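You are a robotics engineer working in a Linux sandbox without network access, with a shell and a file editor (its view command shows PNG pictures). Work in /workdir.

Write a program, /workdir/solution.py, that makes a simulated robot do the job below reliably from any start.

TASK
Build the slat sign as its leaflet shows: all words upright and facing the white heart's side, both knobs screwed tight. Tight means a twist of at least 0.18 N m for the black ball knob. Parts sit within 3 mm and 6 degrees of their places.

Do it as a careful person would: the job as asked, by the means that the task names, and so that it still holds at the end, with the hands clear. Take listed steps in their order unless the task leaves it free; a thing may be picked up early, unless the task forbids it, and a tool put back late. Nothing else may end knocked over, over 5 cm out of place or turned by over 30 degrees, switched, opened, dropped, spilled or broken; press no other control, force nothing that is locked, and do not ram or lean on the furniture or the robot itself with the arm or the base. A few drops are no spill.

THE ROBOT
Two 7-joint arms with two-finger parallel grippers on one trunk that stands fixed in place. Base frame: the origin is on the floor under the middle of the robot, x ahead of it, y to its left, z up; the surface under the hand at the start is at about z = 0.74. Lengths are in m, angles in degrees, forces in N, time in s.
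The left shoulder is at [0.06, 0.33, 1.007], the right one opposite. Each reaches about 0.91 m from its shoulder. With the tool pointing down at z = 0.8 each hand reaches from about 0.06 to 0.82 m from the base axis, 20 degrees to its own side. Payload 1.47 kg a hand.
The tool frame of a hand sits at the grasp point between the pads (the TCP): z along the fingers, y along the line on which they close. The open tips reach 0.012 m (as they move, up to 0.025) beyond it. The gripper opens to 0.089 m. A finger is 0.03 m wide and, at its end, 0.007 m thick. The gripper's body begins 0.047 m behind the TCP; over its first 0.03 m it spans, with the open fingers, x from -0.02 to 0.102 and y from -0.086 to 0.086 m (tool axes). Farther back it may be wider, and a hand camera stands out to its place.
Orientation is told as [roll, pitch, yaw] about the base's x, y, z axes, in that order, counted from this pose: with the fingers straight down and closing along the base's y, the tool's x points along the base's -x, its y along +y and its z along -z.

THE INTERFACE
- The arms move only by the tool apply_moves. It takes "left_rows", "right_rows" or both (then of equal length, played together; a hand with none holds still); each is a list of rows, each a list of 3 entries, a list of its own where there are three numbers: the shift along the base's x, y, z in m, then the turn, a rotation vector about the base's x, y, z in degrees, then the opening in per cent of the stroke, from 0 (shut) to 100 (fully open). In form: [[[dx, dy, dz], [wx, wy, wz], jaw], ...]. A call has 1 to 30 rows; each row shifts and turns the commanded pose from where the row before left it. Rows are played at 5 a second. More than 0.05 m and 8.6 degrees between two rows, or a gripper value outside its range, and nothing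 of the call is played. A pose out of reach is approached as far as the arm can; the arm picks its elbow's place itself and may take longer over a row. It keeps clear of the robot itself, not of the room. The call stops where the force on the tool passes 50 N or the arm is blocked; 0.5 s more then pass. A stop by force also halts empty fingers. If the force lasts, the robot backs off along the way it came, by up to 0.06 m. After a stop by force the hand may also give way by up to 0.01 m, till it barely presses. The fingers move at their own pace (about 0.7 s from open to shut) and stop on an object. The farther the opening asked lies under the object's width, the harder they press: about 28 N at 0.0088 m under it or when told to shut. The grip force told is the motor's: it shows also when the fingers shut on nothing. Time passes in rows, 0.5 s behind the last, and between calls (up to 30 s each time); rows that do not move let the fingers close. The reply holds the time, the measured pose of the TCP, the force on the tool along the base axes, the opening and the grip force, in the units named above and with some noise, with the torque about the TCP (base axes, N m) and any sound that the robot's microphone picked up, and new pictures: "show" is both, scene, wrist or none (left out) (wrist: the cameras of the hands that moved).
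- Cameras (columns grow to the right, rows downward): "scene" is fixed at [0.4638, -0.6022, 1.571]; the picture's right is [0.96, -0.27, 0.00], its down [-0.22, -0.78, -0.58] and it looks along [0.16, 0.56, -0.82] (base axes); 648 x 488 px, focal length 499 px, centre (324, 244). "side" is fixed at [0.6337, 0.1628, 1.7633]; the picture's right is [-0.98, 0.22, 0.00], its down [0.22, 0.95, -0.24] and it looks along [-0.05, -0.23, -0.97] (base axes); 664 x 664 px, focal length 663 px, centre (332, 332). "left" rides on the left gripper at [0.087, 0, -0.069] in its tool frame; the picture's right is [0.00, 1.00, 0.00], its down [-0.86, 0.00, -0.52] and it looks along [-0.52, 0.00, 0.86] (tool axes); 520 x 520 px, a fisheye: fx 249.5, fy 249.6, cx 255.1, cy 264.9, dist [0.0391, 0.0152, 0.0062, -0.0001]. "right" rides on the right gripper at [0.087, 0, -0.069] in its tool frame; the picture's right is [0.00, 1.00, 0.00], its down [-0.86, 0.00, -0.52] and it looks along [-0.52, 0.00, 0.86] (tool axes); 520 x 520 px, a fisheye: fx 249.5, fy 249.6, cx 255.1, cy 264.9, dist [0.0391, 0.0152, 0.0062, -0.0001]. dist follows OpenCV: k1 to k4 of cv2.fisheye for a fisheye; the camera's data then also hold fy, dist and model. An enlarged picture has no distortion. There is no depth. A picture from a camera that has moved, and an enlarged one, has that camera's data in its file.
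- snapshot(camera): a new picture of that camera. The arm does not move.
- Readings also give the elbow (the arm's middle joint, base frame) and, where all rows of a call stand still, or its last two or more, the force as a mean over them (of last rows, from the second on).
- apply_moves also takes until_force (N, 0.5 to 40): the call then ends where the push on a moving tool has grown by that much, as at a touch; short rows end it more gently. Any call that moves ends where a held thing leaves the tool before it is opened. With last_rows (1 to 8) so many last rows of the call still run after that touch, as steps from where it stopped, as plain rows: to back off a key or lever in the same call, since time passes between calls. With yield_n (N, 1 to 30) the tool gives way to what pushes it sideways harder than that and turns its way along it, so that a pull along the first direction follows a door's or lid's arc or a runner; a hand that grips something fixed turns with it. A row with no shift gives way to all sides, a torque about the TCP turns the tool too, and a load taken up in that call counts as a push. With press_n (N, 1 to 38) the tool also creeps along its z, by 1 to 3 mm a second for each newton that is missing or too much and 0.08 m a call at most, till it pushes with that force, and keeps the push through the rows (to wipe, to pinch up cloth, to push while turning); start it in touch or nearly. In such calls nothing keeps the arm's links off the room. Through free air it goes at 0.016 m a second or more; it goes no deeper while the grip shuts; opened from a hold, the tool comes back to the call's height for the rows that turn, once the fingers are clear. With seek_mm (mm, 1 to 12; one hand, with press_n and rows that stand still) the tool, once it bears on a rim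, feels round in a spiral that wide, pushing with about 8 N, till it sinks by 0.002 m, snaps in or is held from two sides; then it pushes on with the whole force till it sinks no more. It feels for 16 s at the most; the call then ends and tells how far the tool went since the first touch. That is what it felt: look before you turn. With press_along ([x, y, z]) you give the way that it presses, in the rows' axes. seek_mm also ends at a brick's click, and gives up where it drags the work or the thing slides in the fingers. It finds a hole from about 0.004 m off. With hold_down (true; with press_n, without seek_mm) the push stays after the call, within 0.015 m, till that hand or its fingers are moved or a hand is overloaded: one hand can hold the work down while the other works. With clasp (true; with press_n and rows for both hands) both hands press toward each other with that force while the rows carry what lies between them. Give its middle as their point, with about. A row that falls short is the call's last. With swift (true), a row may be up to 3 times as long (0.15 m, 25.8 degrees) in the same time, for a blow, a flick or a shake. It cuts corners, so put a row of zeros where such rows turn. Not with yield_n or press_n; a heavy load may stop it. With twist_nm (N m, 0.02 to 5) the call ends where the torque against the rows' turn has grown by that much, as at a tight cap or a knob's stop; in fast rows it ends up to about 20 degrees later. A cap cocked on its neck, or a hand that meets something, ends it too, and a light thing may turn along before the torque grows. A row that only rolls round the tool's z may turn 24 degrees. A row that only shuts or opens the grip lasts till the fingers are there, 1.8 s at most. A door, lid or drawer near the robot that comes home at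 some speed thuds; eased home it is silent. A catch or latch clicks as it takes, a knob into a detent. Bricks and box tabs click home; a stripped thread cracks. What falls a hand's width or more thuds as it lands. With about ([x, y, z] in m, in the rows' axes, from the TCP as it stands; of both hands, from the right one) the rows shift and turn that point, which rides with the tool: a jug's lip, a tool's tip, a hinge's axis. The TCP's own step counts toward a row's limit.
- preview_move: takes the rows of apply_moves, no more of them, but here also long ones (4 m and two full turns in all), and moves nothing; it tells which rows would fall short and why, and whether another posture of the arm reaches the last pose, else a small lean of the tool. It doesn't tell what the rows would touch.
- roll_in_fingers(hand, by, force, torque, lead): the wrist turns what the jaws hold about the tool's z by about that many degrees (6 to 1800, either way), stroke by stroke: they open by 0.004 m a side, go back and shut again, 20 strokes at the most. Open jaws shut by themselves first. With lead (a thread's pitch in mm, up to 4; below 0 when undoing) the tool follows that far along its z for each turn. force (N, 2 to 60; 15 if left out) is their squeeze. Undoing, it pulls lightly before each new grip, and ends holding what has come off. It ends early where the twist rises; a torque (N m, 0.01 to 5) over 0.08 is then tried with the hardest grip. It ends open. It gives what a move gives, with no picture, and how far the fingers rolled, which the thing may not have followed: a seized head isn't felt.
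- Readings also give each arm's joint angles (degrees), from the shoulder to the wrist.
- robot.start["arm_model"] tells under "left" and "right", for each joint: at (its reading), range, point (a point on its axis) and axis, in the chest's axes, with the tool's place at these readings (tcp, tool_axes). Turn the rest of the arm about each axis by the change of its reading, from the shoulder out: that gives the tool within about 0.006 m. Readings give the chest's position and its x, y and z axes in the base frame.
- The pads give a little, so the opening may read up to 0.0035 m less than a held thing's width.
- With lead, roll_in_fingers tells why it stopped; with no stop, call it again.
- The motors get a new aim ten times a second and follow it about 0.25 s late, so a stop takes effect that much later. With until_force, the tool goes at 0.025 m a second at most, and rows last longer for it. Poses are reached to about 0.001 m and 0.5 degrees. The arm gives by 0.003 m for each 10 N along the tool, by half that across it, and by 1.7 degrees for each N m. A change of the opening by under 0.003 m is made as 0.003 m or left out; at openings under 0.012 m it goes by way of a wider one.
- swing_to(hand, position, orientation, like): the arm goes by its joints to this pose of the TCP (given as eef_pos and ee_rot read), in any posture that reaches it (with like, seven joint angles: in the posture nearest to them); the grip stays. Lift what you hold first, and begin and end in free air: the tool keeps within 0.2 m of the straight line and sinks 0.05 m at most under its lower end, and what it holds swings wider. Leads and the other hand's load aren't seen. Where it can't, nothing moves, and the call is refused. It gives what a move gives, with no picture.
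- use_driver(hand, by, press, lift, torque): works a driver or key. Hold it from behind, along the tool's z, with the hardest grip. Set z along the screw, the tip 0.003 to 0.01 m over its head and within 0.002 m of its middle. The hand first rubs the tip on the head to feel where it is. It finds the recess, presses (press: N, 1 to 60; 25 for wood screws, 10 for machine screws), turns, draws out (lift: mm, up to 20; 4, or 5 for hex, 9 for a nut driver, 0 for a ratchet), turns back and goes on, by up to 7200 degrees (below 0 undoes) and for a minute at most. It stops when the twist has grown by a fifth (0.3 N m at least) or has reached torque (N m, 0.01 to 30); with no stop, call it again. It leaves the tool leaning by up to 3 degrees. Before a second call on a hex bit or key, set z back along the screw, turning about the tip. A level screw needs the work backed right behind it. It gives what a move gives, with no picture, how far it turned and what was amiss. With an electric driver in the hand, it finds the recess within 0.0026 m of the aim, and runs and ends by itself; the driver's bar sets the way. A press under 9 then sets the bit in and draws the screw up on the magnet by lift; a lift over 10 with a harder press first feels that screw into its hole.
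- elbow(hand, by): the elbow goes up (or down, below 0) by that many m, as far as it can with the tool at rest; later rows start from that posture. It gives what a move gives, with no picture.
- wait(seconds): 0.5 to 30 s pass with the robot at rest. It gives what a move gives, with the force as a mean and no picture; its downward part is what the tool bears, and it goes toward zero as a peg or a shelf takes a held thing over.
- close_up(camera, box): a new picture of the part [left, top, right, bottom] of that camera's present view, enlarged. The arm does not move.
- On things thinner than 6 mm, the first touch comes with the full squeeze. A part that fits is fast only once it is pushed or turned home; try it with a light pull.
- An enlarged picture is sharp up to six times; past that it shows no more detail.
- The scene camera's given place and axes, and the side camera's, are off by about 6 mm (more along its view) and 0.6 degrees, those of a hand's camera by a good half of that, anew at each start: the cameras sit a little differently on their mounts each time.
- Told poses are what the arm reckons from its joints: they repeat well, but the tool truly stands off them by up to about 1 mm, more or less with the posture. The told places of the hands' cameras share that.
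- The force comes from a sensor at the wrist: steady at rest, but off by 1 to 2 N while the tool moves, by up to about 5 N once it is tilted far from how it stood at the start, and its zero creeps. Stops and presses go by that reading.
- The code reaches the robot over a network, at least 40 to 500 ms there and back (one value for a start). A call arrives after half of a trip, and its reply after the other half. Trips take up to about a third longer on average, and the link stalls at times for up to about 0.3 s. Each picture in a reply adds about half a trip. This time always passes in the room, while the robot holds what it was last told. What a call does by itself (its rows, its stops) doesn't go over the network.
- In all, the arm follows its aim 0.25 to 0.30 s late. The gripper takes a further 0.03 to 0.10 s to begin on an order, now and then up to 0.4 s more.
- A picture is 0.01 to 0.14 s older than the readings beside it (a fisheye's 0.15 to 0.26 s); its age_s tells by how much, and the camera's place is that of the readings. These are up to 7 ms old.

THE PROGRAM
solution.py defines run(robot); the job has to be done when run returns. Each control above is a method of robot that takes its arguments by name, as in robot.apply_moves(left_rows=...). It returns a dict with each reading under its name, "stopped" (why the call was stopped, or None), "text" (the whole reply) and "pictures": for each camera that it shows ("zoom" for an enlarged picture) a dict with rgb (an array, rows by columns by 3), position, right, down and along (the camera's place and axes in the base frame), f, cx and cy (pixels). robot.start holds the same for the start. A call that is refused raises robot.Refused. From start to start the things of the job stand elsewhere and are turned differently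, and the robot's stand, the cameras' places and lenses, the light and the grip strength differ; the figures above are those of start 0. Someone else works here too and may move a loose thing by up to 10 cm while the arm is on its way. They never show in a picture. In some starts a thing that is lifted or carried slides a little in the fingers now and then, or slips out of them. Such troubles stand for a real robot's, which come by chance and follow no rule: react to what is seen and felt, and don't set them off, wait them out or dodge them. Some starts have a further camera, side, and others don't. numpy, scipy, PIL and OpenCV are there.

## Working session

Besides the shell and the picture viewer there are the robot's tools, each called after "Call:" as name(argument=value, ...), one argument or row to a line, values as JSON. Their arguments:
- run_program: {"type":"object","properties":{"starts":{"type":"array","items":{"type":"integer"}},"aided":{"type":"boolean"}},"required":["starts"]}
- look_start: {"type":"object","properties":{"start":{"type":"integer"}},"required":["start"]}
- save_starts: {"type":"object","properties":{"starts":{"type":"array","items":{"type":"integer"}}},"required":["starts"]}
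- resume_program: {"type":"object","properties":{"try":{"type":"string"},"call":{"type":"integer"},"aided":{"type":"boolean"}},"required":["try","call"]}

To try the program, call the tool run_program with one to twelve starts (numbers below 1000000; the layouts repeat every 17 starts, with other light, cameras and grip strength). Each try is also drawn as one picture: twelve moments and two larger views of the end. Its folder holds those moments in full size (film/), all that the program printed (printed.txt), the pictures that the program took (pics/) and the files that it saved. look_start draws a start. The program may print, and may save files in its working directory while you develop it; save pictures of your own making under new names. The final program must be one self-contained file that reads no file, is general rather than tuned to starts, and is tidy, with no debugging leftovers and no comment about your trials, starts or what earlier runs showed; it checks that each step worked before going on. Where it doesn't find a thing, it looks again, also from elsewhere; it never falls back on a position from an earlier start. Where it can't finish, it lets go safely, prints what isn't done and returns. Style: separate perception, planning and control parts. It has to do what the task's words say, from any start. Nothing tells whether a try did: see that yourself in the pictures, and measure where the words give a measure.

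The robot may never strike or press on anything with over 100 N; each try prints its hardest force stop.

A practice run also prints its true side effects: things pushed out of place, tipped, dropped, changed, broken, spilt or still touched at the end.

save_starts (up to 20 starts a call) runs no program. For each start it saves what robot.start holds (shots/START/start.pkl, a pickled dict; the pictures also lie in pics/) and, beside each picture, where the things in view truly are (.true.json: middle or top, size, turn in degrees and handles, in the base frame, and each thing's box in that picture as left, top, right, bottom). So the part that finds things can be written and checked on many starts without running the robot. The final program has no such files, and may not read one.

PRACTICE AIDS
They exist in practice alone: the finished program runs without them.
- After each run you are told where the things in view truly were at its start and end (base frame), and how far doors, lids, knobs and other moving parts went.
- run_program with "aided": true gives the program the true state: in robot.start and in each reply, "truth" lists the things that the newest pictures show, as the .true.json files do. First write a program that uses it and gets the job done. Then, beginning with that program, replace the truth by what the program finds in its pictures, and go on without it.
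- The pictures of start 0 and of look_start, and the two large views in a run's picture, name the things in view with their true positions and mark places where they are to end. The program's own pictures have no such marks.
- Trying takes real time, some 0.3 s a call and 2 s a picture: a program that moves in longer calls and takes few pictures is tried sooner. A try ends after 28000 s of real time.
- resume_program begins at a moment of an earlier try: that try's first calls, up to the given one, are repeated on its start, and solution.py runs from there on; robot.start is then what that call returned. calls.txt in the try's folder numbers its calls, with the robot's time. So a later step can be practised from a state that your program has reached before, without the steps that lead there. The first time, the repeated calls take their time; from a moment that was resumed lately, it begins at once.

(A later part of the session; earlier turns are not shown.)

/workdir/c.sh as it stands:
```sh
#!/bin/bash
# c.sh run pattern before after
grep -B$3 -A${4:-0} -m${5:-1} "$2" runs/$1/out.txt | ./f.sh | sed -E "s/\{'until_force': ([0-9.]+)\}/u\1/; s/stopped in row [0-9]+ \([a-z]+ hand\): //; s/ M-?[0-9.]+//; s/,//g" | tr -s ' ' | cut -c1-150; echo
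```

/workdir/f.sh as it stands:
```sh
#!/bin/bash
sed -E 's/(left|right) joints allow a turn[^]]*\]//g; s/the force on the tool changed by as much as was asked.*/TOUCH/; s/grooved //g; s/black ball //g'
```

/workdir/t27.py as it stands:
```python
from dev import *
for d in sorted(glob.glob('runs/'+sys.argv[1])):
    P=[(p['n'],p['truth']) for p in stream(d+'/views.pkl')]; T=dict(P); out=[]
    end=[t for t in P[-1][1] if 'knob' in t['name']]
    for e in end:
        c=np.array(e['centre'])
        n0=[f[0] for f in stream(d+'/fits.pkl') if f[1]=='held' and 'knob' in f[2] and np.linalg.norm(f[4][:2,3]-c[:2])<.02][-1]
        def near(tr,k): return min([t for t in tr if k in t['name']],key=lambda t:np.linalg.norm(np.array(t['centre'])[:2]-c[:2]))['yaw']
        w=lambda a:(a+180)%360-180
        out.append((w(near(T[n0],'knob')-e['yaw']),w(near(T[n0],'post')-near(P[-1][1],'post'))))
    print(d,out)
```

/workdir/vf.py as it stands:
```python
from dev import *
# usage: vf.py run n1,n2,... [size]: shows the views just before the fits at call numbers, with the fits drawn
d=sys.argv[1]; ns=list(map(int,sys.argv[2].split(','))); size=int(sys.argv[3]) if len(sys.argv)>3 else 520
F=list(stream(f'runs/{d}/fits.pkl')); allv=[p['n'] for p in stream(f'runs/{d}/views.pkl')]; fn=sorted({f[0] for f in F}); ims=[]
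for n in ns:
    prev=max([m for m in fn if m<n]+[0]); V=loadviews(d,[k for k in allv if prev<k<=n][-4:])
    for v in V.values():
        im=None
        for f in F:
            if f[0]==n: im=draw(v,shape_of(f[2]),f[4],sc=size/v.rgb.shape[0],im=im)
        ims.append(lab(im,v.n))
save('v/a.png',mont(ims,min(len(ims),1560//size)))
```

Call:
run_program(
  starts=[51,52,53,63,65,68,70,82,54,57,59,64],
  aided=true,
)

```text
start 51: the program ran to its end; ended at 1160 s after 510 calls; force stops 0; side effects: none; picture: runs/017_start51/film.png
truly, at the start (base frame, m): sign foot middle [0.592, -0.068, 0.771], turned 116.0 degrees; grooved post middle [0.632, -0.393, 0.826], turned 75.0 degrees; grooved post middle [0.637, -0.231, 0.826], turned 180.0 degrees; brown slat middle [0.491, 0.257, 0.765], turned 85.0 degrees; green slat middle [0.575, 0.178, 0.765], turned -89.0 degrees; white slat middle [0.405, 0.007, 0.765], turned -144.0 degrees; black slat middle [0.647, 0.179, 0.765], turned 76.0 degrees; top rail middle [0.39, -0.259, 0.756], turned -87.0 degrees; black ball knob middle [0.457, -0.268, 0.764], turned -111.0 degrees; black ball knob middle [0.525, -0.341, 0.764], turned -110.0 degrees; blue project board middle [0.503, -0.068, 0.749], turned -89.0 degrees
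truly, at the end (base frame, m): sign foot middle [0.592, -0.069, 0.771], turned 116.0 degrees; grooved post middle [0.633, -0.155, 0.848], turned 116.0 degrees; grooved post middle [0.551, 0.018, 0.848], turned -64.0 degrees; brown slat middle [0.593, -0.068, 0.801], turned 115.0 degrees; green slat middle [0.575, 0.178, 0.765], turned -89.0 degrees; white slat middle [0.405, 0.007, 0.765], turned -144.0 degrees; black slat middle [0.647, 0.179, 0.765], turned 76.0 degrees; top rail middle [0.39, -0.259, 0.756], turned -87.0 degrees; black ball knob middle [0.457, -0.268, 0.764], turned -111.0 degrees; black ball knob middle [0.525, -0.341, 0.764], turned -110.0 degrees

start 52: the program ran to its end; ended at 1398 s after 480 calls; force stops 0; side effects: none; picture: runs/017_start52/film.png
truly, at the start (base frame, m): sign foot middle [0.435, -0.07, 0.771], turned -90.0 degrees; grooved post middle [0.519, -0.341, 0.826], turned -89.0 degrees; grooved post middle [0.469, -0.368, 0.826], turned -118.0 degrees; brown slat middle [0.264, 0.215, 0.765], turned -107.0 degrees; green slat middle [0.584, 0.094, 0.765], turned -100.0 degrees; white slat middle [0.331, 0.114, 0.765], turned 92.0 degrees; black slat middle [0.43, 0.175, 0.765], turned -90.0 degrees; top rail middle [0.3, -0.26, 0.756], turned -88.0 degrees; black ball knob middle [0.404, -0.232, 0.764], turned -151.0 degrees; black ball knob middle [0.467, -0.313, 0.764], turned 170.0 degrees; blue project board middle [0.415, -0.07, 0.749], turned -90.0 degrees; slat sign leaflet middle [0.75, -0.099, 0.873], turned -80.0 degrees
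truly, at the end (base frame, m): sign foot middle [0.435, -0.069, 0.771], turned -90.0 degrees; grooved post middle [0.436, 0.026, 0.848], turned -93.0 degrees; grooved post middle [0.435, -0.165, 0.848], turned 87.0 degrees; brown slat middle [0.435, -0.069, 0.787], turned -90.0 degrees; green slat middle [0.435, -0.069, 0.819], turned -90.0 degrees; white slat middle [0.435, -0.07, 0.851], turned -90.0 degrees; black slat middle [0.435, -0.07, 0.883], turned -90.0 degrees; top rail middle [0.435, -0.07, 0.907], turned -90.0 degrees; black ball knob middle [0.435, -0.165, 0.929], turned 161.0 degrees; black ball knob middle [0.436, 0.026, 0.929], turned -121.0 degrees; tea towel middle [0.558, 0.493, 0.757], its own corners [[0.684, 0.495, 0.742], [0.588, 0.503, 0.741], [0.435, 0.425, 0.741], [0.507, 0.535, 0.755]], 19% lying open

start 53: the program ran to its end; ended at 1284 s after 489 calls; force stops 0; side effects: none; picture: runs/017_start53/film.png
truly, at the start (base frame, m): sign foot middle [0.486, -0.129, 0.771], turned -55.0 degrees; grooved post middle [0.373, -0.293, 0.826], turned -130.0 degrees; grooved post middle [0.498, -0.304, 0.826], turned 67.0 degrees; brown slat middle [0.364, 0.118, 0.765], turned -89.0 degrees; green slat middle [0.452, 0.184, 0.765], turned 120.0 degrees; white slat middle [0.268, 0.189, 0.765], turned -101.0 degrees; black slat middle [0.553, 0.125, 0.765], turned -100.0 degrees; top rail middle [0.302, -0.319, 0.756], turned -87.0 degrees; black ball knob middle [0.567, -0.324, 0.764], turned -84.0 degrees; black ball knob middle [0.488, -0.385, 0.764], turned -22.0 degrees; blue project board middle [0.414, -0.126, 0.749], turned -89.0 degrees; slat sign leaflet middle [0.739, -0.002, 0.873], turned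 -92.0 degrees
truly, at the end (base frame, m): sign foot middle [0.486, -0.129, 0.771], turned -55.0 degrees; grooved post middle [0.431, -0.051, 0.848], turned -58.0 degrees; grooved post middle [0.54, -0.206, 0.848], turned 122.0 degrees; brown slat middle [0.485, -0.129, 0.787], turned -54.0 degrees; green slat middle [0.486, -0.129, 0.819], turned -54.0 degrees; white slat middle [0.485, -0.129, 0.851], turned -54.0 degrees; black slat middle [0.485, -0.129, 0.883], turned -54.0 degrees; top rail middle [0.486, -0.128, 0.907], turned -55.0 degrees; black ball knob middle [0.431, -0.051, 0.929], turned -76.0 degrees; black ball knob middle [0.54, -0.206, 0.929], turned -8.0 degrees; tea towel middle [0.558, 0.493, 0.757], its own corners [[0.684, 0.495, 0.742], [0.589, 0.503, 0.741], [0.435, 0.425, 0.741], [0.507, 0.534, 0.755]], 19% lying open

start 63: the program ran to its end; ended at 1401 s after 559 calls; force stops 0; side effects: none; picture: runs/017_start63/film.png
truly, at the start (base frame, m): sign foot middle [0.42, 0.034, 0.771], turned -3.0 degrees; grooved post middle [0.537, -0.329, 0.826], turned -157.0 degrees; grooved post middle [0.531, -0.232, 0.826], turned -99.0 degrees; brown slat middle [0.348, 0.183, 0.765], turned 94.0 degrees; green slat middle [0.48, 0.14, 0.765], turned 165.0 degrees; white slat middle [0.397, 0.278, 0.765], turned 92.0 degrees; black slat middle [0.549, 0.277, 0.765], turned -107.0 degrees; top rail middle [0.288, -0.178, 0.756], turned -90.0 degrees; black ball knob middle [0.372, -0.275, 0.764], turned -156.0 degrees; black ball knob middle [0.551, -0.164, 0.764], turned 159.0 degrees; blue project board middle [0.41, 0.008, 0.749], turned -92.0 degrees; slat sign leaflet middle [0.731, 0.115, 0.873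], turned -83.0 degrees
truly, at the end (base frame, m): sign foot middle [0.419, 0.034, 0.771], turned -4.0 degrees; grooved post middle [0.514, 0.028, 0.848], turned 174.0 degrees; grooved post middle [0.325, 0.04, 0.848], turned -7.0 degrees; brown slat middle [0.42, 0.034, 0.787], turned -3.0 degrees; green slat middle [0.419, 0.034, 0.819], turned -3.0 degrees; white slat middle [0.42, 0.034, 0.851], turned -3.0 degrees; black slat middle [0.42, 0.034, 0.883], turned -3.0 degrees; top rail middle [0.42, 0.034, 0.907], turned -3.0 degrees; black ball knob middle [0.325, 0.04, 0.929], turned 116.0 degrees; black ball knob middle [0.514, 0.028, 0.929], turned 43.0 degrees; tea towel middle [0.558, 0.593, 0.757], its own corners [[0.684, 0.595, 0.742], [0.588, 0.603, 0.741], [0.435, 0.525, 0.741], [0.507, 0.635, 0.755]], 19% lying open

start 65: the program ran to its end; ended at 1835 s after 585 calls; force stops 0; side effects: none; picture: runs/017_start65/film.png
truly, at the start (base frame, m): sign foot middle [0.371, 0.094, 0.771], turned -8.0 degrees; grooved post middle [0.36, -0.142, 0.826], turned 35.0 degrees; grooved post middle [0.447, -0.276, 0.826], turned -103.0 degrees; brown slat middle [0.341, 0.354, 0.765], turned -75.0 degrees; green slat middle [0.439, 0.209, 0.765], turned -170.0 degrees; white slat middle [0.263, 0.258, 0.765], turned -110.0 degrees; black slat middle [0.563, 0.18, 0.765], turned 95.0 degrees; top rail middle [0.291, -0.137, 0.756], turned -88.0 degrees; black ball knob middle [0.565, -0.136, 0.764], turned -166.0 degrees; black ball knob middle [0.516, -0.191, 0.764], turned 40.0 degrees; blue project board middle [0.407, 0.052, 0.749], turned -90.0 degrees; slat sign leaflet middle [0.733, 0.171, 0.873], turned -81.0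 degrees
truly, at the end (base frame, m): sign foot middle [0.371, 0.093, 0.771], turned -9.0 degrees; grooved post middle [0.278, 0.108, 0.848], turned -12.0 degrees; grooved post middle [0.465, 0.078, 0.848], turned 167.0 degrees; brown slat middle [0.372, 0.093, 0.787], turned -9.0 degrees; green slat middle [0.372, 0.093, 0.819], turned -9.0 degrees; white slat middle [0.371, 0.093, 0.851], turned -9.0 degrees; black slat middle [0.372, 0.093, 0.883], turned -9.0 degrees; top rail middle [0.371, 0.094, 0.907], turned -9.0 degrees; black ball knob middle [0.278, 0.108, 0.929], turned -19.0 degrees; black ball knob middle [0.465, 0.078, 0.929], turned -81.0 degrees; tea towel middle [0.558, 0.643, 0.757], its own corners [[0.684, 0.645, 0.742], [0.589, 0.653, 0.741], [0.435, 0.575, 0.741], [0.507, 0.684, 0.755]], 19% lying open

start 68: the program ran to its end; ended at 1463 s after 520 calls; force stops 0; side effects: none; picture: runs/017_start68/film.png
truly, at the start (base frame, m): sign foot middle [0.592, -0.068, 0.771], turned 116.0 degrees; grooved post middle [0.632, -0.394, 0.826], turned 75.0 degrees; grooved post middle [0.637, -0.232, 0.826], turned 180.0 degrees; brown slat middle [0.491, 0.257, 0.765], turned 85.0 degrees; green slat middle [0.575, 0.178, 0.765], turned -89.0 degrees; white slat middle [0.405, 0.007, 0.765], turned -144.0 degrees; black slat middle [0.647, 0.179, 0.765], turned 76.0 degrees; top rail middle [0.39, -0.259, 0.756], turned -87.0 degrees; black ball knob middle [0.457, -0.269, 0.764], turned -111.0 degrees; black ball knob middle [0.525, -0.341, 0.764], turned -110.0 degrees; blue project board middle [0.503, -0.068, 0.749], turned -89.0 degrees; slat sign leaflet middle [0.836, -0.125, 0.873], turned -76.0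 degrees
truly, at the end (base frame, m): sign foot middle [0.59, -0.068, 0.771], turned 115.0 degrees; grooved post middle [0.63, -0.154, 0.848], turned 112.0 degrees; grooved post middle [0.55, 0.018, 0.848], turned -68.0 degrees; brown slat middle [0.59, -0.068, 0.787], turned 115.0 degrees; green slat middle [0.59, -0.068, 0.819], turned 115.0 degrees; white slat middle [0.59, -0.069, 0.851], turned 115.0 degrees; black slat middle [0.59, -0.069, 0.883], turned 115.0 degrees; top rail middle [0.59, -0.068, 0.907], turned 115.0 degrees; black ball knob middle [0.63, -0.154, 0.929], turned -15.0 degrees; black ball knob middle [0.55, 0.018, 0.929], turned -15.0 degrees

start 70: the program ran to its end; ended at 1358 s after 514 calls; force stops 0; side effects: none; picture: runs/017_start70/film.png
truly, at the start (base frame, m): sign foot middle [0.486, -0.129, 0.771], turned -55.0 degrees; grooved post middle [0.373, -0.293, 0.826], turned -130.0 degrees; grooved post middle [0.498, -0.304, 0.826], turned 67.0 degrees; brown slat middle [0.364, 0.118, 0.765], turned -89.0 degrees; green slat middle [0.452, 0.184, 0.765], turned 120.0 degrees; white slat middle [0.268, 0.189, 0.765], turned -101.0 degrees; black slat middle [0.553, 0.125, 0.765], turned -100.0 degrees; top rail middle [0.302, -0.318, 0.756], turned -87.0 degrees; black ball knob middle [0.567, -0.323, 0.764], turned -84.0 degrees; black ball knob middle [0.489, -0.385, 0.764], turned -22.0 degrees; blue project board middle [0.414, -0.126, 0.749], turned -89.0 degrees; slat sign leaflet middle [0.739, -0.002, 0.873], turned -92.0 degrees
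truly, at the end (base frame, m): sign foot middle [0.487, -0.129, 0.771], turned -55.0 degrees; grooved post middle [0.432, -0.051, 0.848], turned -58.0 degrees; grooved post middle [0.541, -0.207, 0.848], turned 121.0 degrees; brown slat middle [0.486, -0.129, 0.787], turned -55.0 degrees; green slat middle [0.487, -0.129, 0.819], turned -55.0 degrees; white slat middle [0.486, -0.129, 0.851], turned -55.0 degrees; black slat middle [0.486, -0.129, 0.883], turned -55.0 degrees; top rail middle [0.486, -0.128, 0.907], turned -55.0 degrees; black ball knob middle [0.432, -0.051, 0.929], turned 105.0 degrees; black ball knob middle [0.541, -0.207, 0.929], turned -103.0 degrees; tea towel middle [0.558, 0.493, 0.757], its own corners [[0.684, 0.495, 0.742], [0.588, 0.503, 0.741], [0.435, 0.425, 0.741], [0.507, 0.535, 0.755]], 19% lying open

start 82: the program ran to its end; ended at 1393 s after 484 calls; force stops 0; side effects: none; picture: runs/017_start82/film.png
truly, at the start (base frame, m): sign foot middle [0.371, 0.094, 0.771], turned -8.0 degrees; grooved post middle [0.36, -0.142, 0.826], turned 35.0 degrees; grooved post middle [0.447, -0.276, 0.826], turned -103.0 degrees; brown slat middle [0.34, 0.355, 0.765], turned -75.0 degrees; green slat middle [0.438, 0.209, 0.765], turned -170.0 degrees; white slat middle [0.263, 0.258, 0.765], turned -110.0 degrees; black slat middle [0.563, 0.18, 0.765], turned 95.0 degrees; top rail middle [0.291, -0.137, 0.756], turned -88.0 degrees; black ball knob middle [0.565, -0.136, 0.764], turned -166.0 degrees; black ball knob middle [0.516, -0.191, 0.764], turned 40.0 degrees; blue project board middle [0.407, 0.052, 0.749], turned -90.0 degrees; slat sign leaflet middle [0.733, 0.172, 0.873], turned -81.0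 degrees
truly, at the end (base frame, m): sign foot middle [0.371, 0.095, 0.771], turned -9.0 degrees; grooved post middle [0.278, 0.109, 0.848], turned -12.0 degrees; grooved post middle [0.465, 0.08, 0.848], turned 168.0 degrees; brown slat middle [0.372, 0.095, 0.787], turned -9.0 degrees; green slat middle [0.372, 0.095, 0.819], turned -8.0 degrees; white slat middle [0.372, 0.095, 0.851], turned -8.0 degrees; black slat middle [0.371, 0.095, 0.883], turned -8.0 degrees; top rail middle [0.371, 0.096, 0.907], turned -9.0 degrees; black ball knob middle [0.465, 0.08, 0.929], turned 74.0 degrees; black ball knob middle [0.278, 0.109, 0.929], turned 101.0 degrees; tea towel middle [0.558, 0.643, 0.757], its own corners [[0.684, 0.645, 0.742], [0.588, 0.653, 0.741], [0.434, 0.575, 0.741], [0.507, 0.685, 0.755]], 19% lying open

start 54: the program ran to its end; ended at 1307 s after 517 calls; force stops 0; side effects: none; picture: runs/017_start54/film.png
truly, at the start (base frame, m): sign foot middle [0.627, -0.061, 0.771], turned -99.0 degrees; grooved post middle [0.667, -0.261, 0.826], turned -175.0 degrees; grooved post middle [0.678, -0.214, 0.826], turned 178.0 degrees; brown slat middle [0.495, 0.359, 0.765], turned -83.0 degrees; green slat middle [0.317, 0.107, 0.747], turned 107.0 degrees; white slat middle [0.41, 0.275, 0.765], turned -90.0 degrees; black slat middle [0.629, 0.329, 0.765], turned 110.0 degrees; top rail middle [0.4, -0.16, 0.756], turned -88.0 degrees; black ball knob middle [0.508, -0.329, 0.755], turned 162.0 degrees; black ball knob middle [0.569, -0.302, 0.764], turned 96.0 degrees; blue project board middle [0.515, 0.03, 0.749], turned -90.0 degrees
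truly, at the end (base frame, m): sign foot middle [0.604, -0.038, 0.771], turned -98.0 degrees; grooved post middle [0.618, 0.056, 0.848], turned -101.0 degrees; grooved post middle [0.59, -0.132, 0.848], turned 79.0 degrees; brown slat middle [0.604, -0.038, 0.787], turned -98.0 degrees; green slat middle [0.604, -0.038, 0.819], turned -98.0 degrees; white slat middle [0.604, -0.038, 0.851], turned -98.0 degrees; black slat middle [0.604, -0.038, 0.883], turned -98.0 degrees; top rail middle [0.604, -0.038, 0.907], turned -98.0 degrees; black ball knob middle [0.618, 0.056, 0.929], turned 132.0 degrees; black ball knob middle [0.59, -0.132, 0.929], turned 156.0 degrees

start 57: the program ran to its end; ended at 1504 s after 503 calls; force stops 0; side effects: none; picture: runs/017_start57/film.png
truly, at the start (base frame, m): sign foot middle [0.483, -0.01, 0.771], turned -89.0 degrees; grooved post middle [0.584, -0.376, 0.817], turned 114.0 degrees; grooved post middle [0.694, -0.266, 0.798], turned -88.0 degrees; brown slat middle [0.601, 0.111, 0.765], turned -73.0 degrees; green slat middle [0.562, 0.266, 0.765], turned -168.0 degrees; white slat middle [0.343, 0.267, 0.765], turned -24.0 degrees; black slat middle [0.417, 0.153, 0.765], turned -174.0 degrees; top rail middle [0.349, -0.201, 0.756], turned -87.0 degrees; black ball knob middle [0.411, 0.073, 0.764], turned 172.0 degrees; black ball knob middle [0.575, -0.221, 0.764], turned -80.0 degrees; blue project board middle [0.463, -0.01, 0.749], turned -89.0 degrees
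truly, at the end (base frame, m): sign foot middle [0.482, -0.01, 0.771], turned -90.0 degrees; grooved post middle [0.482, -0.105, 0.848], turned 87.0 degrees; grooved post middle [0.483, 0.084, 0.848], turned -93.0 degrees; brown slat middle [0.482, -0.01, 0.787], turned -90.0 degrees; green slat middle [0.482, -0.01, 0.819], turned -90.0 degrees; white slat middle [0.482, -0.01, 0.851], turned -90.0 degrees; black slat middle [0.482, -0.01, 0.883], turned -90.0 degrees; top rail middle [0.483, -0.01, 0.907], turned -90.0 degrees; black ball knob middle [0.482, -0.105, 0.929], turned 29.0 degrees; black ball knob middle [0.483, 0.084, 0.929], turned -102.0 degrees; tea towel middle [0.608, 0.543, 0.757], its own corners [[0.734, 0.545, 0.742], [0.639, 0.553, 0.741], [0.485, 0.475, 0.741], [0.557, 0.584, 0.755]], 19% lying open

start 59: the program ran to its end; ended at 1471 s after 511 calls; force stops 0; side effects: none; picture: runs/017_start59/film.png
truly, at the start (base frame, m): sign foot middle [0.383, -0.108, 0.771], turned 95.0 degrees; grooved post middle [0.559, -0.295, 0.826], turned -43.0 degrees; grooved post middle [0.463, -0.315, 0.826], turned -19.0 degrees; brown slat middle [0.294, 0.194, 0.765], turned -137.0 degrees; green slat middle [0.553, 0.017, 0.765], turned 68.0 degrees; white slat middle [0.258, 0.028, 0.765], turned -73.0 degrees; black slat middle [0.43, 0.175, 0.765], turned -90.0 degrees; top rail middle [0.3, -0.26, 0.756], turned -88.0 degrees; black ball knob middle [0.526, -0.44, 0.754], turned -139.0 degrees; black ball knob middle [0.465, -0.436, 0.755], turned 10.0 degrees; blue project board middle [0.415, -0.07, 0.749], turned -90.0 degrees; slat sign leaflet middle [0.732, -0.142, 0.873], turned -92.0 degrees
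truly, at the end (base frame, m): sign foot middle [0.383, -0.108, 0.771], turned 94.0 degrees; grooved post middle [0.376, -0.013, 0.848], turned -88.0 degrees; grooved post middle [0.39, -0.203, 0.848], turned 91.0 degrees; brown slat middle [0.383, -0.108, 0.787], turned 95.0 degrees; green slat middle [0.383, -0.108, 0.819], turned 95.0 degrees; white slat middle [0.383, -0.108, 0.851], turned 95.0 degrees; black slat middle [0.383, -0.108, 0.883], turned 95.0 degrees; top rail middle [0.383, -0.108, 0.907], turned -85.0 degrees; black ball knob middle [0.376, -0.013, 0.929], turned 74.0 degrees; black ball knob middle [0.39, -0.203, 0.929], turned 174.0 degrees; tea towel middle [0.558, 0.493, 0.757], its own corners [[0.684, 0.495, 0.742], [0.588, 0.503, 0.741], [0.435, 0.425, 0.741], [0.507, 0.535, 0.755]], 19% lying open

start 64: the program ran to its end; ended at 1986 s after 651 calls; force stops 0; side effects: none; picture: runs/017_start64/film.png
truly, at the start (base frame, m): sign foot middle [0.628, -0.072, 0.771], turned -16.0 degrees; grooved post middle [0.598, 0.062, 0.826], turned -54.0 degrees; grooved post middle [0.543, -0.344, 0.826], turned 159.0 degrees; brown slat middle [0.55, 0.123, 0.765], turned 95.0 degrees; green slat middle [0.716, 0.139, 0.765], turned 106.0 degrees; white slat middle [0.488, 0.301, 0.765], turned -85.0 degrees; black slat middle [0.369, 0.269, 0.748], turned -70.0 degrees; top rail middle [0.45, -0.21, 0.756], turned -88.0 degrees; black ball knob middle [0.63, -0.207, 0.764], turned 73.0 degrees; black ball knob middle [0.628, -0.28, 0.764], turned 177.0 degrees; blue project board middle [0.565, -0.02, 0.749], turned -90.0 degrees
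truly, at the end (base frame, m): sign foot middle [0.571, -0.053, 0.771], turned -17.0 degrees; grooved post middle [0.48, -0.024, 0.848], turned -20.0 degrees; grooved post middle [0.662, -0.081, 0.848], turned 159.0 degrees; brown slat middle [0.571, -0.053, 0.787], turned -17.0 degrees; green slat middle [0.571, -0.053, 0.819], turned -17.0 degrees; white slat middle [0.571, -0.053, 0.851], turned -17.0 degrees; black slat middle [0.571, -0.053, 0.883], turned -17.0 degrees; top rail middle [0.57, -0.052, 0.907], turned 163.0 degrees; black ball knob middle [0.662, -0.081, 0.929], turned 123.0 degrees; black ball knob middle [0.48, -0.024, 0.929], turned 131.0 degrees
```

```bash
cd /workdir; python3 s.py '017*' | cut -c1-420; python3 t27.py '017*'
```

```text
##### 017_start51
foot@47 firstpost@91 14.4 secondpos@161    #104 t194 apply r  [ 637.1 -231.3  96 STOP stopped in row 5 (right hand): the held thing left the tool; the commanded pose is now the measured one 
Setback: the right hand didn't get there: stopped in row 5 (right hand): the held thing left the tool; the commanded pose is now the measured one.
 found #139 second post [ 700.7 -229. 779.6] y-174.4 T107.5 ch 0.0mm 0.0deg o0.87 d0.69 f0.92 | err [-23.3 -2. -7.4] yaw -175.0 tilt 73
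secondpos@249    via second post right [0. 0. 1.] [ 0.48 -0.13]
 held #157 second post [ 476.5 -128.2 866.4] y-149.9 T0.2 ch 0.8mm 0.1deg o0.84 d0.65 f0.24 | err [ 0.5 -0.2 -1.6] yaw -150.0 tilt 0
15.3 brownslat@398  held #227 brown slat [ 517.5 -99.5 1001. ] y115.7 T0.1 ch 3.3mm 0.2deg o0.77 d0.65 f1.00 | err [-1.5 2.5 3. ] yaw 115.0 tilt 4
 held #230 brown slat [591.8 -66.8 942. ] y115.6 T0.1 ch 0.1mm 0.1deg o0.72 d0.58 f1.00 | err [-1.2 3.2 3. ] yaw 115.0 tilt 4
14.4    seated brown slat 13.3 7.8 0.81
   seated brown slat 12.8 9.1 0.74
   seated brown slat 13.3 7.9 0.8
Setback: the brown slat doesn't go all the way down.
brownslat@566    seated brown slat 14.6 6.3 0.83
   seated brown slat 13.6 6.4 0.85
   seated brown slat 13.7 6.3 0.84
Setback: the brown slat doesn't go all the way down.
brownslat@701    seated brown slat 14.7 6.4 0.83
   seated brown slat 15.2 4.9 0.85
   seated brown slat 13.8 6.1 0.85
Setback: the brown slat doesn't go all the way down.
brownslat@822    seated brown slat 14.8 6.1 0.84
   seated brown slat 13.7 6.5 0.84
 seat #407 brown slat [592.2 -69.1 799.9] y115.6 T6.7 ch 13.3mm 6.7deg o0.60 d0.38 f0.96 | err [-0.8 -1.1 -1.1] yaw 115.0 tilt 6
   seated brown slat 13.3 6.7 0.84
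Setback: the brown slat doesn't go all the way down.
brownslat@944    seated brown slat 14.5 6.4 0.82
   seated brown slat 13.3 6.7 0.84
   seated brown slat 13.3 6.5 0.85
Setback: the brown slat doesn't go all the way down.
brownslat@1073    seated brown slat 14.4 6.4 0.83
   seated brown slat 13.1 6.6 0.83
   seated brown slat 13.5 6.5 0.84
Setback: the brown slat doesn't go all the way down.
The sign isn't finished. Not in place: brown slat, green slat, white slat, black slat, rail, first knob, second knob.
##### 017_start52
foot@49 firstpost@97 14.7 secondpos@166 14.8 brownslat@237 14.9 greenslat@322 14.8 whiteslat@415  held #232 white slat [435.6 -71.3 944.6] y-90.0 T0.2 ch 3.3mm 0.0deg o0.79 d0.77 f0.92 | err [ 0.6 -1.3 4.6] yaw -90.0 tilt 1
14.5 blackslat@504 14.8 rail@586 15.4 firstknob@672    via first knob left [0. 0. 1.] [ 0.28 -0.01]
-0.2 4.6 secondkno@1082 -1.6 3.5 The sign is built and both knobs are tight.
##### 017_start53
foot@43 firstpost@83 15.0 secondpos@144 14.3 brownslat@211 14.7 greenslat@287  held #192 green slat [ 419.4 -174.9 1001.5] y-54.8 T0.1 ch 0.6mm 0.1deg o0.60 d0.49 f0.48 | err [-5.6 7.1 33.5] yaw -55.0 tilt 32
 held #195 green slat [ 485.7 -128.2 941.7] y-54.8 T0.1 ch 0.1mm 0.0deg o0.56 d0.43 f0.44 | err [-5.3 7.8 32.7] yaw -55.0 tilt 32
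14.4 whiteslat@374 7.0 6.7 7.1 7.0 6.2 6.4 7.4 15.1 blackslat@508 14.8 rail@583  held #341 rail [ 419.2 -176.6 983.7] y125.7 T2.1 ch 8.2mm 2.1deg o0.56 d0.59 f1.00 | err [-0.8 -1.6 -3.3] yaw -55.0 tilt 5
14.7 firstknob@662 -0.9 -0.8 -0.7 4.4 secondkno@978 -0.9 3.9 The sign is built and both knobs are tight.
##### 017_start54
foot@40 firstpost@121 14.4 secondpos@180 14.5 brownslat@245  held #173 brown slat [605.9 -38.3 941.4] y-98.6 T0.2 ch 0.2mm 0.0deg o0.61 d0.59 f0.99 | err [-1.1 0.7 -0.6] yaw -99.0 tilt 0
15.3 greenslat@315    via green slat right [1. 0. 0.] [0.43 0.06]
   via green slat left [0. 0. 1.] [0.43 0.06]
15.6 whiteslat@499 15.1 blackslat@577 15.4 rail@649 15.4 firstknob@713 -0.6 4.3 secondkno@1007 -0.6 4.4 The sign is built and both knobs are tight.
##### 017_start57
foot@56 firstpost@102 15.4 secondpos@183    via second post right [0. 0. 1.] [0.32 0.02]
15.1 brownslat@314 14.6 greenslat@394 14.2 whiteslat@489  exam #231 white slat [342.5 266.8 766.1] y-24.4 T0.0 ch 1.1mm 0.1deg o0.82 d0.65 f0.94 | err [-0.5 -0.2 1.1] yaw -24.0 tilt 0
 refit #240 white slat [342.3 266.1 766.1] y-24.6 T0.0 ch 0.7mm 0.1deg o0.93 d0.90 f1.00 | err [-0.7 -0.9 1.1] yaw -24.0 tilt 0
15.0 blackslat@582 15.4 rail@671 15.3 firstknob@747 -1.2 -0.9 -0.9 3.8 secondkno@1089    via second knob right [0. 0. 1.] [ 0.32 -0.01]
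-0.6 4.3 The sign is built and both knobs are tight.
##### 017_start59
foot@53 firstpost@96 14.9 secondpos@168  refit #99 second post [ 558.5 -295. 824.9] y-42.7 T0.0 ch 0.9mm 0.3deg o0.96 d0.85 f0.46 | err [-0.5 -0. -1.1] yaw -43.0 tilt 0
15.0 brownslat@237 15.1 greenslat@325 15.6 whiteslat@424 15.5 blackslat@513 15.1 rail@608 15.2 firstknob@693    via first knob right [-1.  0.  0.] [ 0.53 -0.01]
   via first knob left [-0.3  0.   1. ] [ 0.53 -0.01]
0.2 0.2 5.1 secondkno@1140 -0.3 4.6 The sign is built and both knobs are tight.
##### 017_start63
foot@41 firstpost@91 14.3 secondpos@157 14.9 brownslat@217 15.1 greenslat@292 15.1 whiteslat@376    #229 t420 apply l  [397.  278.9 973.6 STOP stopped in row 10 (left hand): the held thing left the tool; the commanded pose is now the measured one heard: thud
Setback: the left hand didn't get there: stopped in row 10 (left hand): the held thing left the tool; the commanded pose is now the measured one.
whiteslat@468 15.7 blackslat@566 14.8 rail@636  refit #360 rail [ 293.4 -183.2 755.5] y-88.4 T0.0 ch 8.2mm 1.6deg o0.34 d0.17 f0.00 | err [-43.6 30.8 -0.5] yaw -85.0 tilt 0
Setback: the rail isn't where it was.
rail@712 15.3 firstknob@783 -0.6 4.3 secondkno@1092 -1.1 3.9 The sign is built and both knobs are tight.
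##### 017_start64
 found #38 second post [779.9 542.4 790.4] y-156.4 T57.4 ch 0.0mm 0.0deg o0.62 d0.38 f0.68 | err [181.9 480.4 -35.6] yaw -54.0 tilt 0
foot@59 firstpost@157 15.0 secondpos@237  exam #115 second post [770.5 536. 800.9] y-146.1 T39.2 ch 29.2mm 20.1deg o0.31 d0.20 f0.64 | err [292.5 563. -47.1] yaw -16.0 tilt 0
Setback: the second post isn't where it was.
secondpos@308 3.8 4.2 15.2 brownslat@447 14.9 greenslat@537 15.6 whiteslat@630 15.6 blackslat@722 word matches [0.03 0.   0.02 0.  ]
   via black slat left [1. 0. 0.] [0.59 0.07]
 held #331 black slat [594. 69.9 872. ] y76.2 T89.9 ch 1.7mm 0.2deg o0.90 d0.86 f0.61 | err [-0. -0.1 -2. ] yaw -128.0 tilt 90
   via black slat left [-1.  0.  0.] [0.59 0.07]
   via black slat right [0. 0. 1.] [0.48 0.07]
 held #409 black slat [569.2 -55. 942.1] y-16.1 T0.1 ch 0.5mm 0.5deg o0.86 d0.76 f0.99 | err [ 0.2 -1. 1.1] yaw -17.0 tilt 1
14.9 rail@1008 15.1 firstknob@1089  refit #478 first knob [ 629.4 -290.7 762.8] y-0.0 T0.0 ch 10.0mm 0.0deg o0.27 d0.22 f0.00 | err [ -0.6 -83.7 -1.2] yaw 73.0 tilt 0
Setback: the first knob isn't where it was.
firstknob@1186 -0.7 4.2 secondkno@1622 -1.1 4.0 The sign is built and both knobs are tight.
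##### 017_start65
foot@57 firstpost@105 14.5 secondpos@195 15.1 brownslat@284 15.1 greenslat@375 15.0 whiteslat@476 14.9 blackslat@578    #268 t626 apply l  [562.8 179.4 933.1 STOP stopped in row 7 (left hand): the held thing left the tool; the commanded pose is now the measured one heard: thud
Setback: the left hand didn't get there: stopped in row 7 (left hand): the held thing left the tool; the commanded pose is now the measured one.
blackslat@693 14.7 rail@788 Setback: the fingers met something on their way to the rail.
rail@896 14.7 firstknob@998 -0.8 4.1 secondkno@1416 -0.8 4.4 The sign is built and both knobs are tight.
##### 017_start68
foot@49 firstpost@92 14.7 secondpos@158 15.1 brownslat@225 14.6 greenslat@301 15.0 whiteslat@382    #225 t427 apply r  [ 404.2    6.4 100 STOP stopped in row 11 (right hand): the held thing left the tool; the commanded pose is now the measured one heard: thud
Setback: the right hand didn't get there: stopped in row 11 (right hand): the held thing left the tool; the commanded pose is now the measured one.
whiteslat@477 15.0 blackslat@573 15.2 rail@647 14.7 firstknob@721 -0.9 4.0 secondkno@1080 -1.2 3.6 The sign is built and both knobs are tight.
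##### 017_start70
 found #38 second knob [ 149.3 -448.9 746.3] y0.0 T0.0 o0.36 d0.24 f0.96 | err [-339.7 -63.9 -17.7] yaw -22.0 tilt 0
foot@40 firstpost@81 3.2 1.7 14.6 secondpos@159 15.3 brownslat@219 15.3 greenslat@292 4.0 3.5 3.5 4.0 14.7 whiteslat@401 14.8 blackslat@484 14.4 rail@559 15.2 firstknob@633 0.1 5.1 secondkno@973 Setback: the second knob isn't in sight.
secondkno@1017 -0.3 4.7 The sign is built and both knobs are tight.
##### 017_start82
foot@44 firstpost@94 15.5 secondpos@165 15.0 brownslat@240 5.0 5.0 14.6 greenslat@328 14.9 whiteslat@416 15.2 blackslat@502 15.1 rail@576 15.0 firstknob@646 -0.2 4.7 secondkno@1024 -1.0 3.6 The sign is built and both knobs are tight.Traceback (most recent call last):
  File "/workdir/t27.py", line 7, in <module>
    n0=[f[0] for f in stream(d+'/fits.pkl') if f[1]=='held' and 'knob' in f[2] and np.linalg.norm(f[4][:2,3]-c[:2])<.02][-1]
       ~~~~~~~~~~~~~~~~~~~~~~~~~~~~~~~~~~~~~~~~~~~~~~~~~~~~~~~~~~~~~~~~~~~~~~~~~~~~~~~~~~~~~~~~~~~~~~~~~~~~~~~~~~~~~~~~~^^^^
IndexError: list index out of range
```

```bash
cd /workdir && sed -i 's/    for e in end:/    for e in [e for e in end if e["centre"][2]>.9]:/' t27.py; python3 t27.py '017*' | cut -d' ' -f2- | tr '\n' ' '; echo; ./c.sh 017_start51 "held #227" 14 46; python3 vf.py 017_start51 227,241 780
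```

```text
[] [(18.0, 2.0), (20.0, 3.0)] [(29.0, 4.0), (22.0, 3.0)] [(22.0, 2.0), (22.0, 2.0)] [(22.0, 3.0), (22.0, 3.0)] [(26.0, 3.0), (22.0, 4.0)] [(22.0, 3.0), (23.0, 2.0)] [(22.0, 4.0), (24.0, 4.0)] [(22.0, 3.0), (22.0, 4.0)] [(20.0, 3.0), (20.0, 3.0)] [(26.0, 3.0), (23.0, 4.0)] [(21.0, 3.0), (20.0, 3.0)] 
 refit #215 second post [550.4 18.1 847.1] y-64.6 T0.5 ch 1.4mm 0.7deg o0.98 d0.83 f0.94 | err [-0.6 0.1 -0.9] yaw -65.0 tilt 0
 #216 t420 swing l [ 491.8 288.1 1009.5] [-0.3 0.1 85.5] F[-0.4 0.0 -0.4] w88.8 
 #217 t424 apply l [492.9 287.7 849.8] [0.2 0.0 85.5] F[-0.2 0.1 -0.6] w20.8 
 refit #218 brown slat [490.5 257.6 764.5] y85.6 T0.0 ch 0.2mm 0.1deg o0.95 d0.89 f1.00 | err [-0.5 0.6 -0.5] yaw 85.0 tilt 0
 #219 t425 apply l [492.8 287.7 839.9] [0.2 0.0 85.5] F[0.0 -0.1 -0.6] w20.8 
 #220 t428 apply l u6 [493.1 287.6 789.4] [0.2 0.0 85.5] F[-0.3 0.3 -0.5] w20.8 
 #221 t429 apply l [493.2 287.7 789.5] [0.2 0.0 85.5] F[-0.2 0.2 -0.3] w8.8 
 grip 22.7
 #222 t431 apply l [492.7 287.7 810. ] [0.0 0.0 85.5] F[0.0 0.1 -1.1] w8.8 
 #223 t434 apply l [ 493. 287.6 1025.9] [0.1 0.0 85.5] F[0.4 0.5 -1.3] w8.8 
 #224 t436 swing l [ 506.8 -75.2 1025.7] [0.0 0.2 115.4] F[0.1 0.3 -0.8] w8.8 
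 #225 t438 apply l [ 506.9 -74.7 1025.9] [0.0 0.2 115.4] F[0.0 0.2 -0.8] w8.8 
 shows [55.0 162.0 208.0]
 evidence [0.51 0.65 0.75 0.75 0.75 0.75 0.74 0.71 0.71 0.58]
 held #227 brown slat [ 517.5 -99.5 1001. ] y115.7 T0.1 ch 3.3mm 0.2deg o0.77 d0.65 f1.00 | err [-1.5 2.5 3. ] yaw 115.0 tilt 4
 in hand [3.2 0.9 0.1][-0. -0. 0.2]
 #228 t440 swing l [ 581.2 -42.3 1026.3] [0.0 0.2 115.4] F[-0.3 0.1 -0.9] w8.8 
 #229 t442 apply l [581. -42.3 967. ] [-0.1 0.2 115.4] F[-0.1 0.4 -0.5] w8.8 
 evidence [0.58 0.6 0.59 0.63 0.68 0.61 0.66 0.66 0.56 0.61]
 held #230 brown slat [591.8 -66.8 942. ] y115.6 T0.1 ch 0.1mm 0.1deg o0.72 d0.58 f1.00 | err [-1.2 3.2 3. ] yaw 115.0 tilt 4
 in hand [-0. -0.1 0. ][ 0. -0. -0.1]
 #231 t445 apply l u6 [581.1 -42.1 947. ] [-0.1 0.1 115.4] F[-0.2 0.0 -0.8] w8.8 
 home [-0.1 -0.3 -0. ]
 #232 t450 apply l u3.5 [580.7 -42.2 927.4] [0.0 0.1 115.5] F[-0.1 0.2 -1.0] w8.8 
 tap sunk 14.4
 #233 t456 apply l u6 [580.9 -42. 839.6] [0.0 0.1 115.4] F[-0.5 0.7 -0.6] w8.8 
 #234 t458 apply l [580.9 -42.4 839.8] [-0.1 0.1 115.4] F[-0.1 0.3 -0.7] w21.2 
 #235 t460 apply l [580.8 -42.4 900. ] [-0.1 0.2 115.4] F[-0.3 0.2 -0.9] w21.2 
 #236 t461 apply l [ 581. -42.5 1009.1] [-0.1 0.2 115.4] F[-0.5 0.3 -0.2] w21.2 
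 #237 t463 swing l [ 400.8 -63. 1086.8] [0.0 0.1 115.6] F[-0.2 0.0 -0.8] w21.2 
 #238 t465 apply l [ 400.5 -63.1 1087.1] [0.1 0.0 115.6] F[0.0 0.2 -0.8] w88.8 
 #240 t467 swing l [ 631.3 118. 1087.4] [-0.1 0.2 140.9] F[0.1 0.2 -0.8] w88.8 
 #241 t470 apply l [ 631.4 119.5 1087.2] [-0.1 0.2 140.9] F[0.2 0.1 -0.7] w88.8 
 refit #242 foot [593.2 -67.8 769.1] y115.7 T0.0 ch 1.8mm 0.1deg o0.97 d0.88 f0.92 | err [ 1.2 1.2 -1.9] yaw 116.0 tilt 0
 refit #242 first post [ 634.7 -154.2 845.9] y116.0 T0.2 ch 1.3mm 0.3deg o0.97 d0.87 f0.85 | err [ 1.7 0.8 -2.1] yaw 116.0 tilt 0
 refit #242 second post [551.7 18.2 846.3] y-64.3 T0.4 ch 1.1mm 0.4deg o0.96 d0.84 f0.95 | err [ 0.7 0.2 -1.7] yaw -64.0 tilt 0
 seat #242 brown slat [593.2 -67.8 799.3] y115.7 T7.8 ch 13.3mm 7.8deg o0.74 d0.52 f0.97 | err [ 0.2 0.2 -1.7] yaw 115.0 tilt 6
 seated brown slat 13.3 7.8 0.81
word matches [0.03 0.3 0.08 0.81]
 #243 t483 swing l [ 401.8 -63.2 1086.3] [0.0 0.2 115.8] F[0.3 0.2 -0.5] w88.8 
 #244 t484 apply l [ 402.6 -63.2 1086.1] [0.1 0.2 115.9] F[0.2 0.3 -0.5] w88.8 
 #246 t486 swing l [ 634.2 119.3 1086.3] [0.2 -0.1 140.6] F[0.2 0.5 -0.6] w88.8 
 #247 t488 apply l [ 634.1 118.9 1086.2] [-0.1 -0.1 140.7] F[-0.3 0.2 -0.8] w88.8 
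 refit #248 foot [592.2 -68.1 769.8] y115.7 T0.0 ch 1.3mm 0.0deg o0.93 d0.81 f0.90 | err [ 0.2 0.9 -1.2] yaw 116.0 tilt 0
 refit #248 first post [ 633.8 -154. 846.8] y115.9 T0.2 ch 1.0mm 0.3deg o0.97 d0.88 f0.85 | err [ 0.8 1. -1.2] yaw 116.0 tilt 0
 refit #248 second post [551.3 18. 847.2] y-64.7 T0.1 ch 0.7mm 0.4deg o0.95 d0.87 f0.94 | err [ 0.3 0. -0.8] yaw -64.0 tilt 0
 seat #248 brown slat [592.2 -68.1 799.6] y115.7 T9.1 ch 12.8mm 9.1deg o0.67 d0.48 f0.97 | err [-0.8 -0.1 -1.4] yaw 115.0 tilt 6
 seated brown slat 12.8 9.1 0.74
word matches [0.1 0.3 0.03 0.74]
 #249 t501 swing l [ 402.1 -63.1 1086.7] [0.1 0.0 115.7] F[0.1 0.2 -0.6] w88.8 
 #250 t504 apply l [ 401.2 -63.8 1086.7] [0.0 0.0 115.7] F[-0.1 0.1 -0.4] w88.8 
 #252 t506 swing l [ 632.7 119. 1086.6] [0.2 -0.2 140.8] F[0.0 0.1 -1.0] w88.8 
 #253 t507 apply l [ 632.8 118.2 1086.6] [0.1 -0.2 140.7] F[0.0 0.1 -1.0] w88.8 
 refit #254 foot [592.5 -67.9 769.5] y115.7 T0.0 ch 0.5mm 0.0deg o0.97 d0.92 f0.91 | err [ 0.5 1.1 -1.5] yaw 116.0 tilt 0
 refit #254 first post [ 633.9 -154.2 846.4] y116.0 T0.2 ch 1.2mm 0.4deg o0.96 d0.87 f0.86 | err [ 0.9 0.8 -1.6] yaw 116.0 tilt 0
 refit #254 second post [551.3 18.1 846.8] y-64.6 T0.2 ch 0.8mm 0.3deg o0.96 d0.87 f0.94 | err [ 0.3 0.1 -1.2] yaw -64.0 tilt 0
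 seat #254 brown slat [592.5 -67.9 799.9] y115.7 T7.9 ch 13.3mm 7.9deg o0.77 d0.51 f0.97 | err [-0.5 0.1 -1.1] yaw 115.0 tilt 6
 seated brown slat 13.3 7.9 0.8
word matches [0.03 0.3 0.04 0.8 ]
Setback: the brown slat doesn't go all the way down.
 #255 t522 swing l [ 379.8 379.4 1039.6] [-0.1 -0.3 10.0] F[0.2 0.0 -0.8] w88.8 
Traceback (most recent call last):
  File "/workdir/vf.py", line 11, in <module>
    ims.append(lab(im,v.n))
               ~~~^^^^^^^^
  File "/workdir/mont.py", line 13, in lab
    im=np.ascontiguousarray(im).copy(); cv2.putText(im,str(t),(4,18),0,0.6,(255,0,0),2); return im
                                        ~~~~~~~~~~~^^^^^^^^^^^^^^^^^^^^^^^^^^^^^^^^^^^^
cv2.error: OpenCV(4.12.0) :-1: error: (-5:Bad argument) in function 'putText'
> Overload resolution failed:
>  - img data type = object is not supported
>  - Expected Ptr<cv::UMat> for argument 'img'
```

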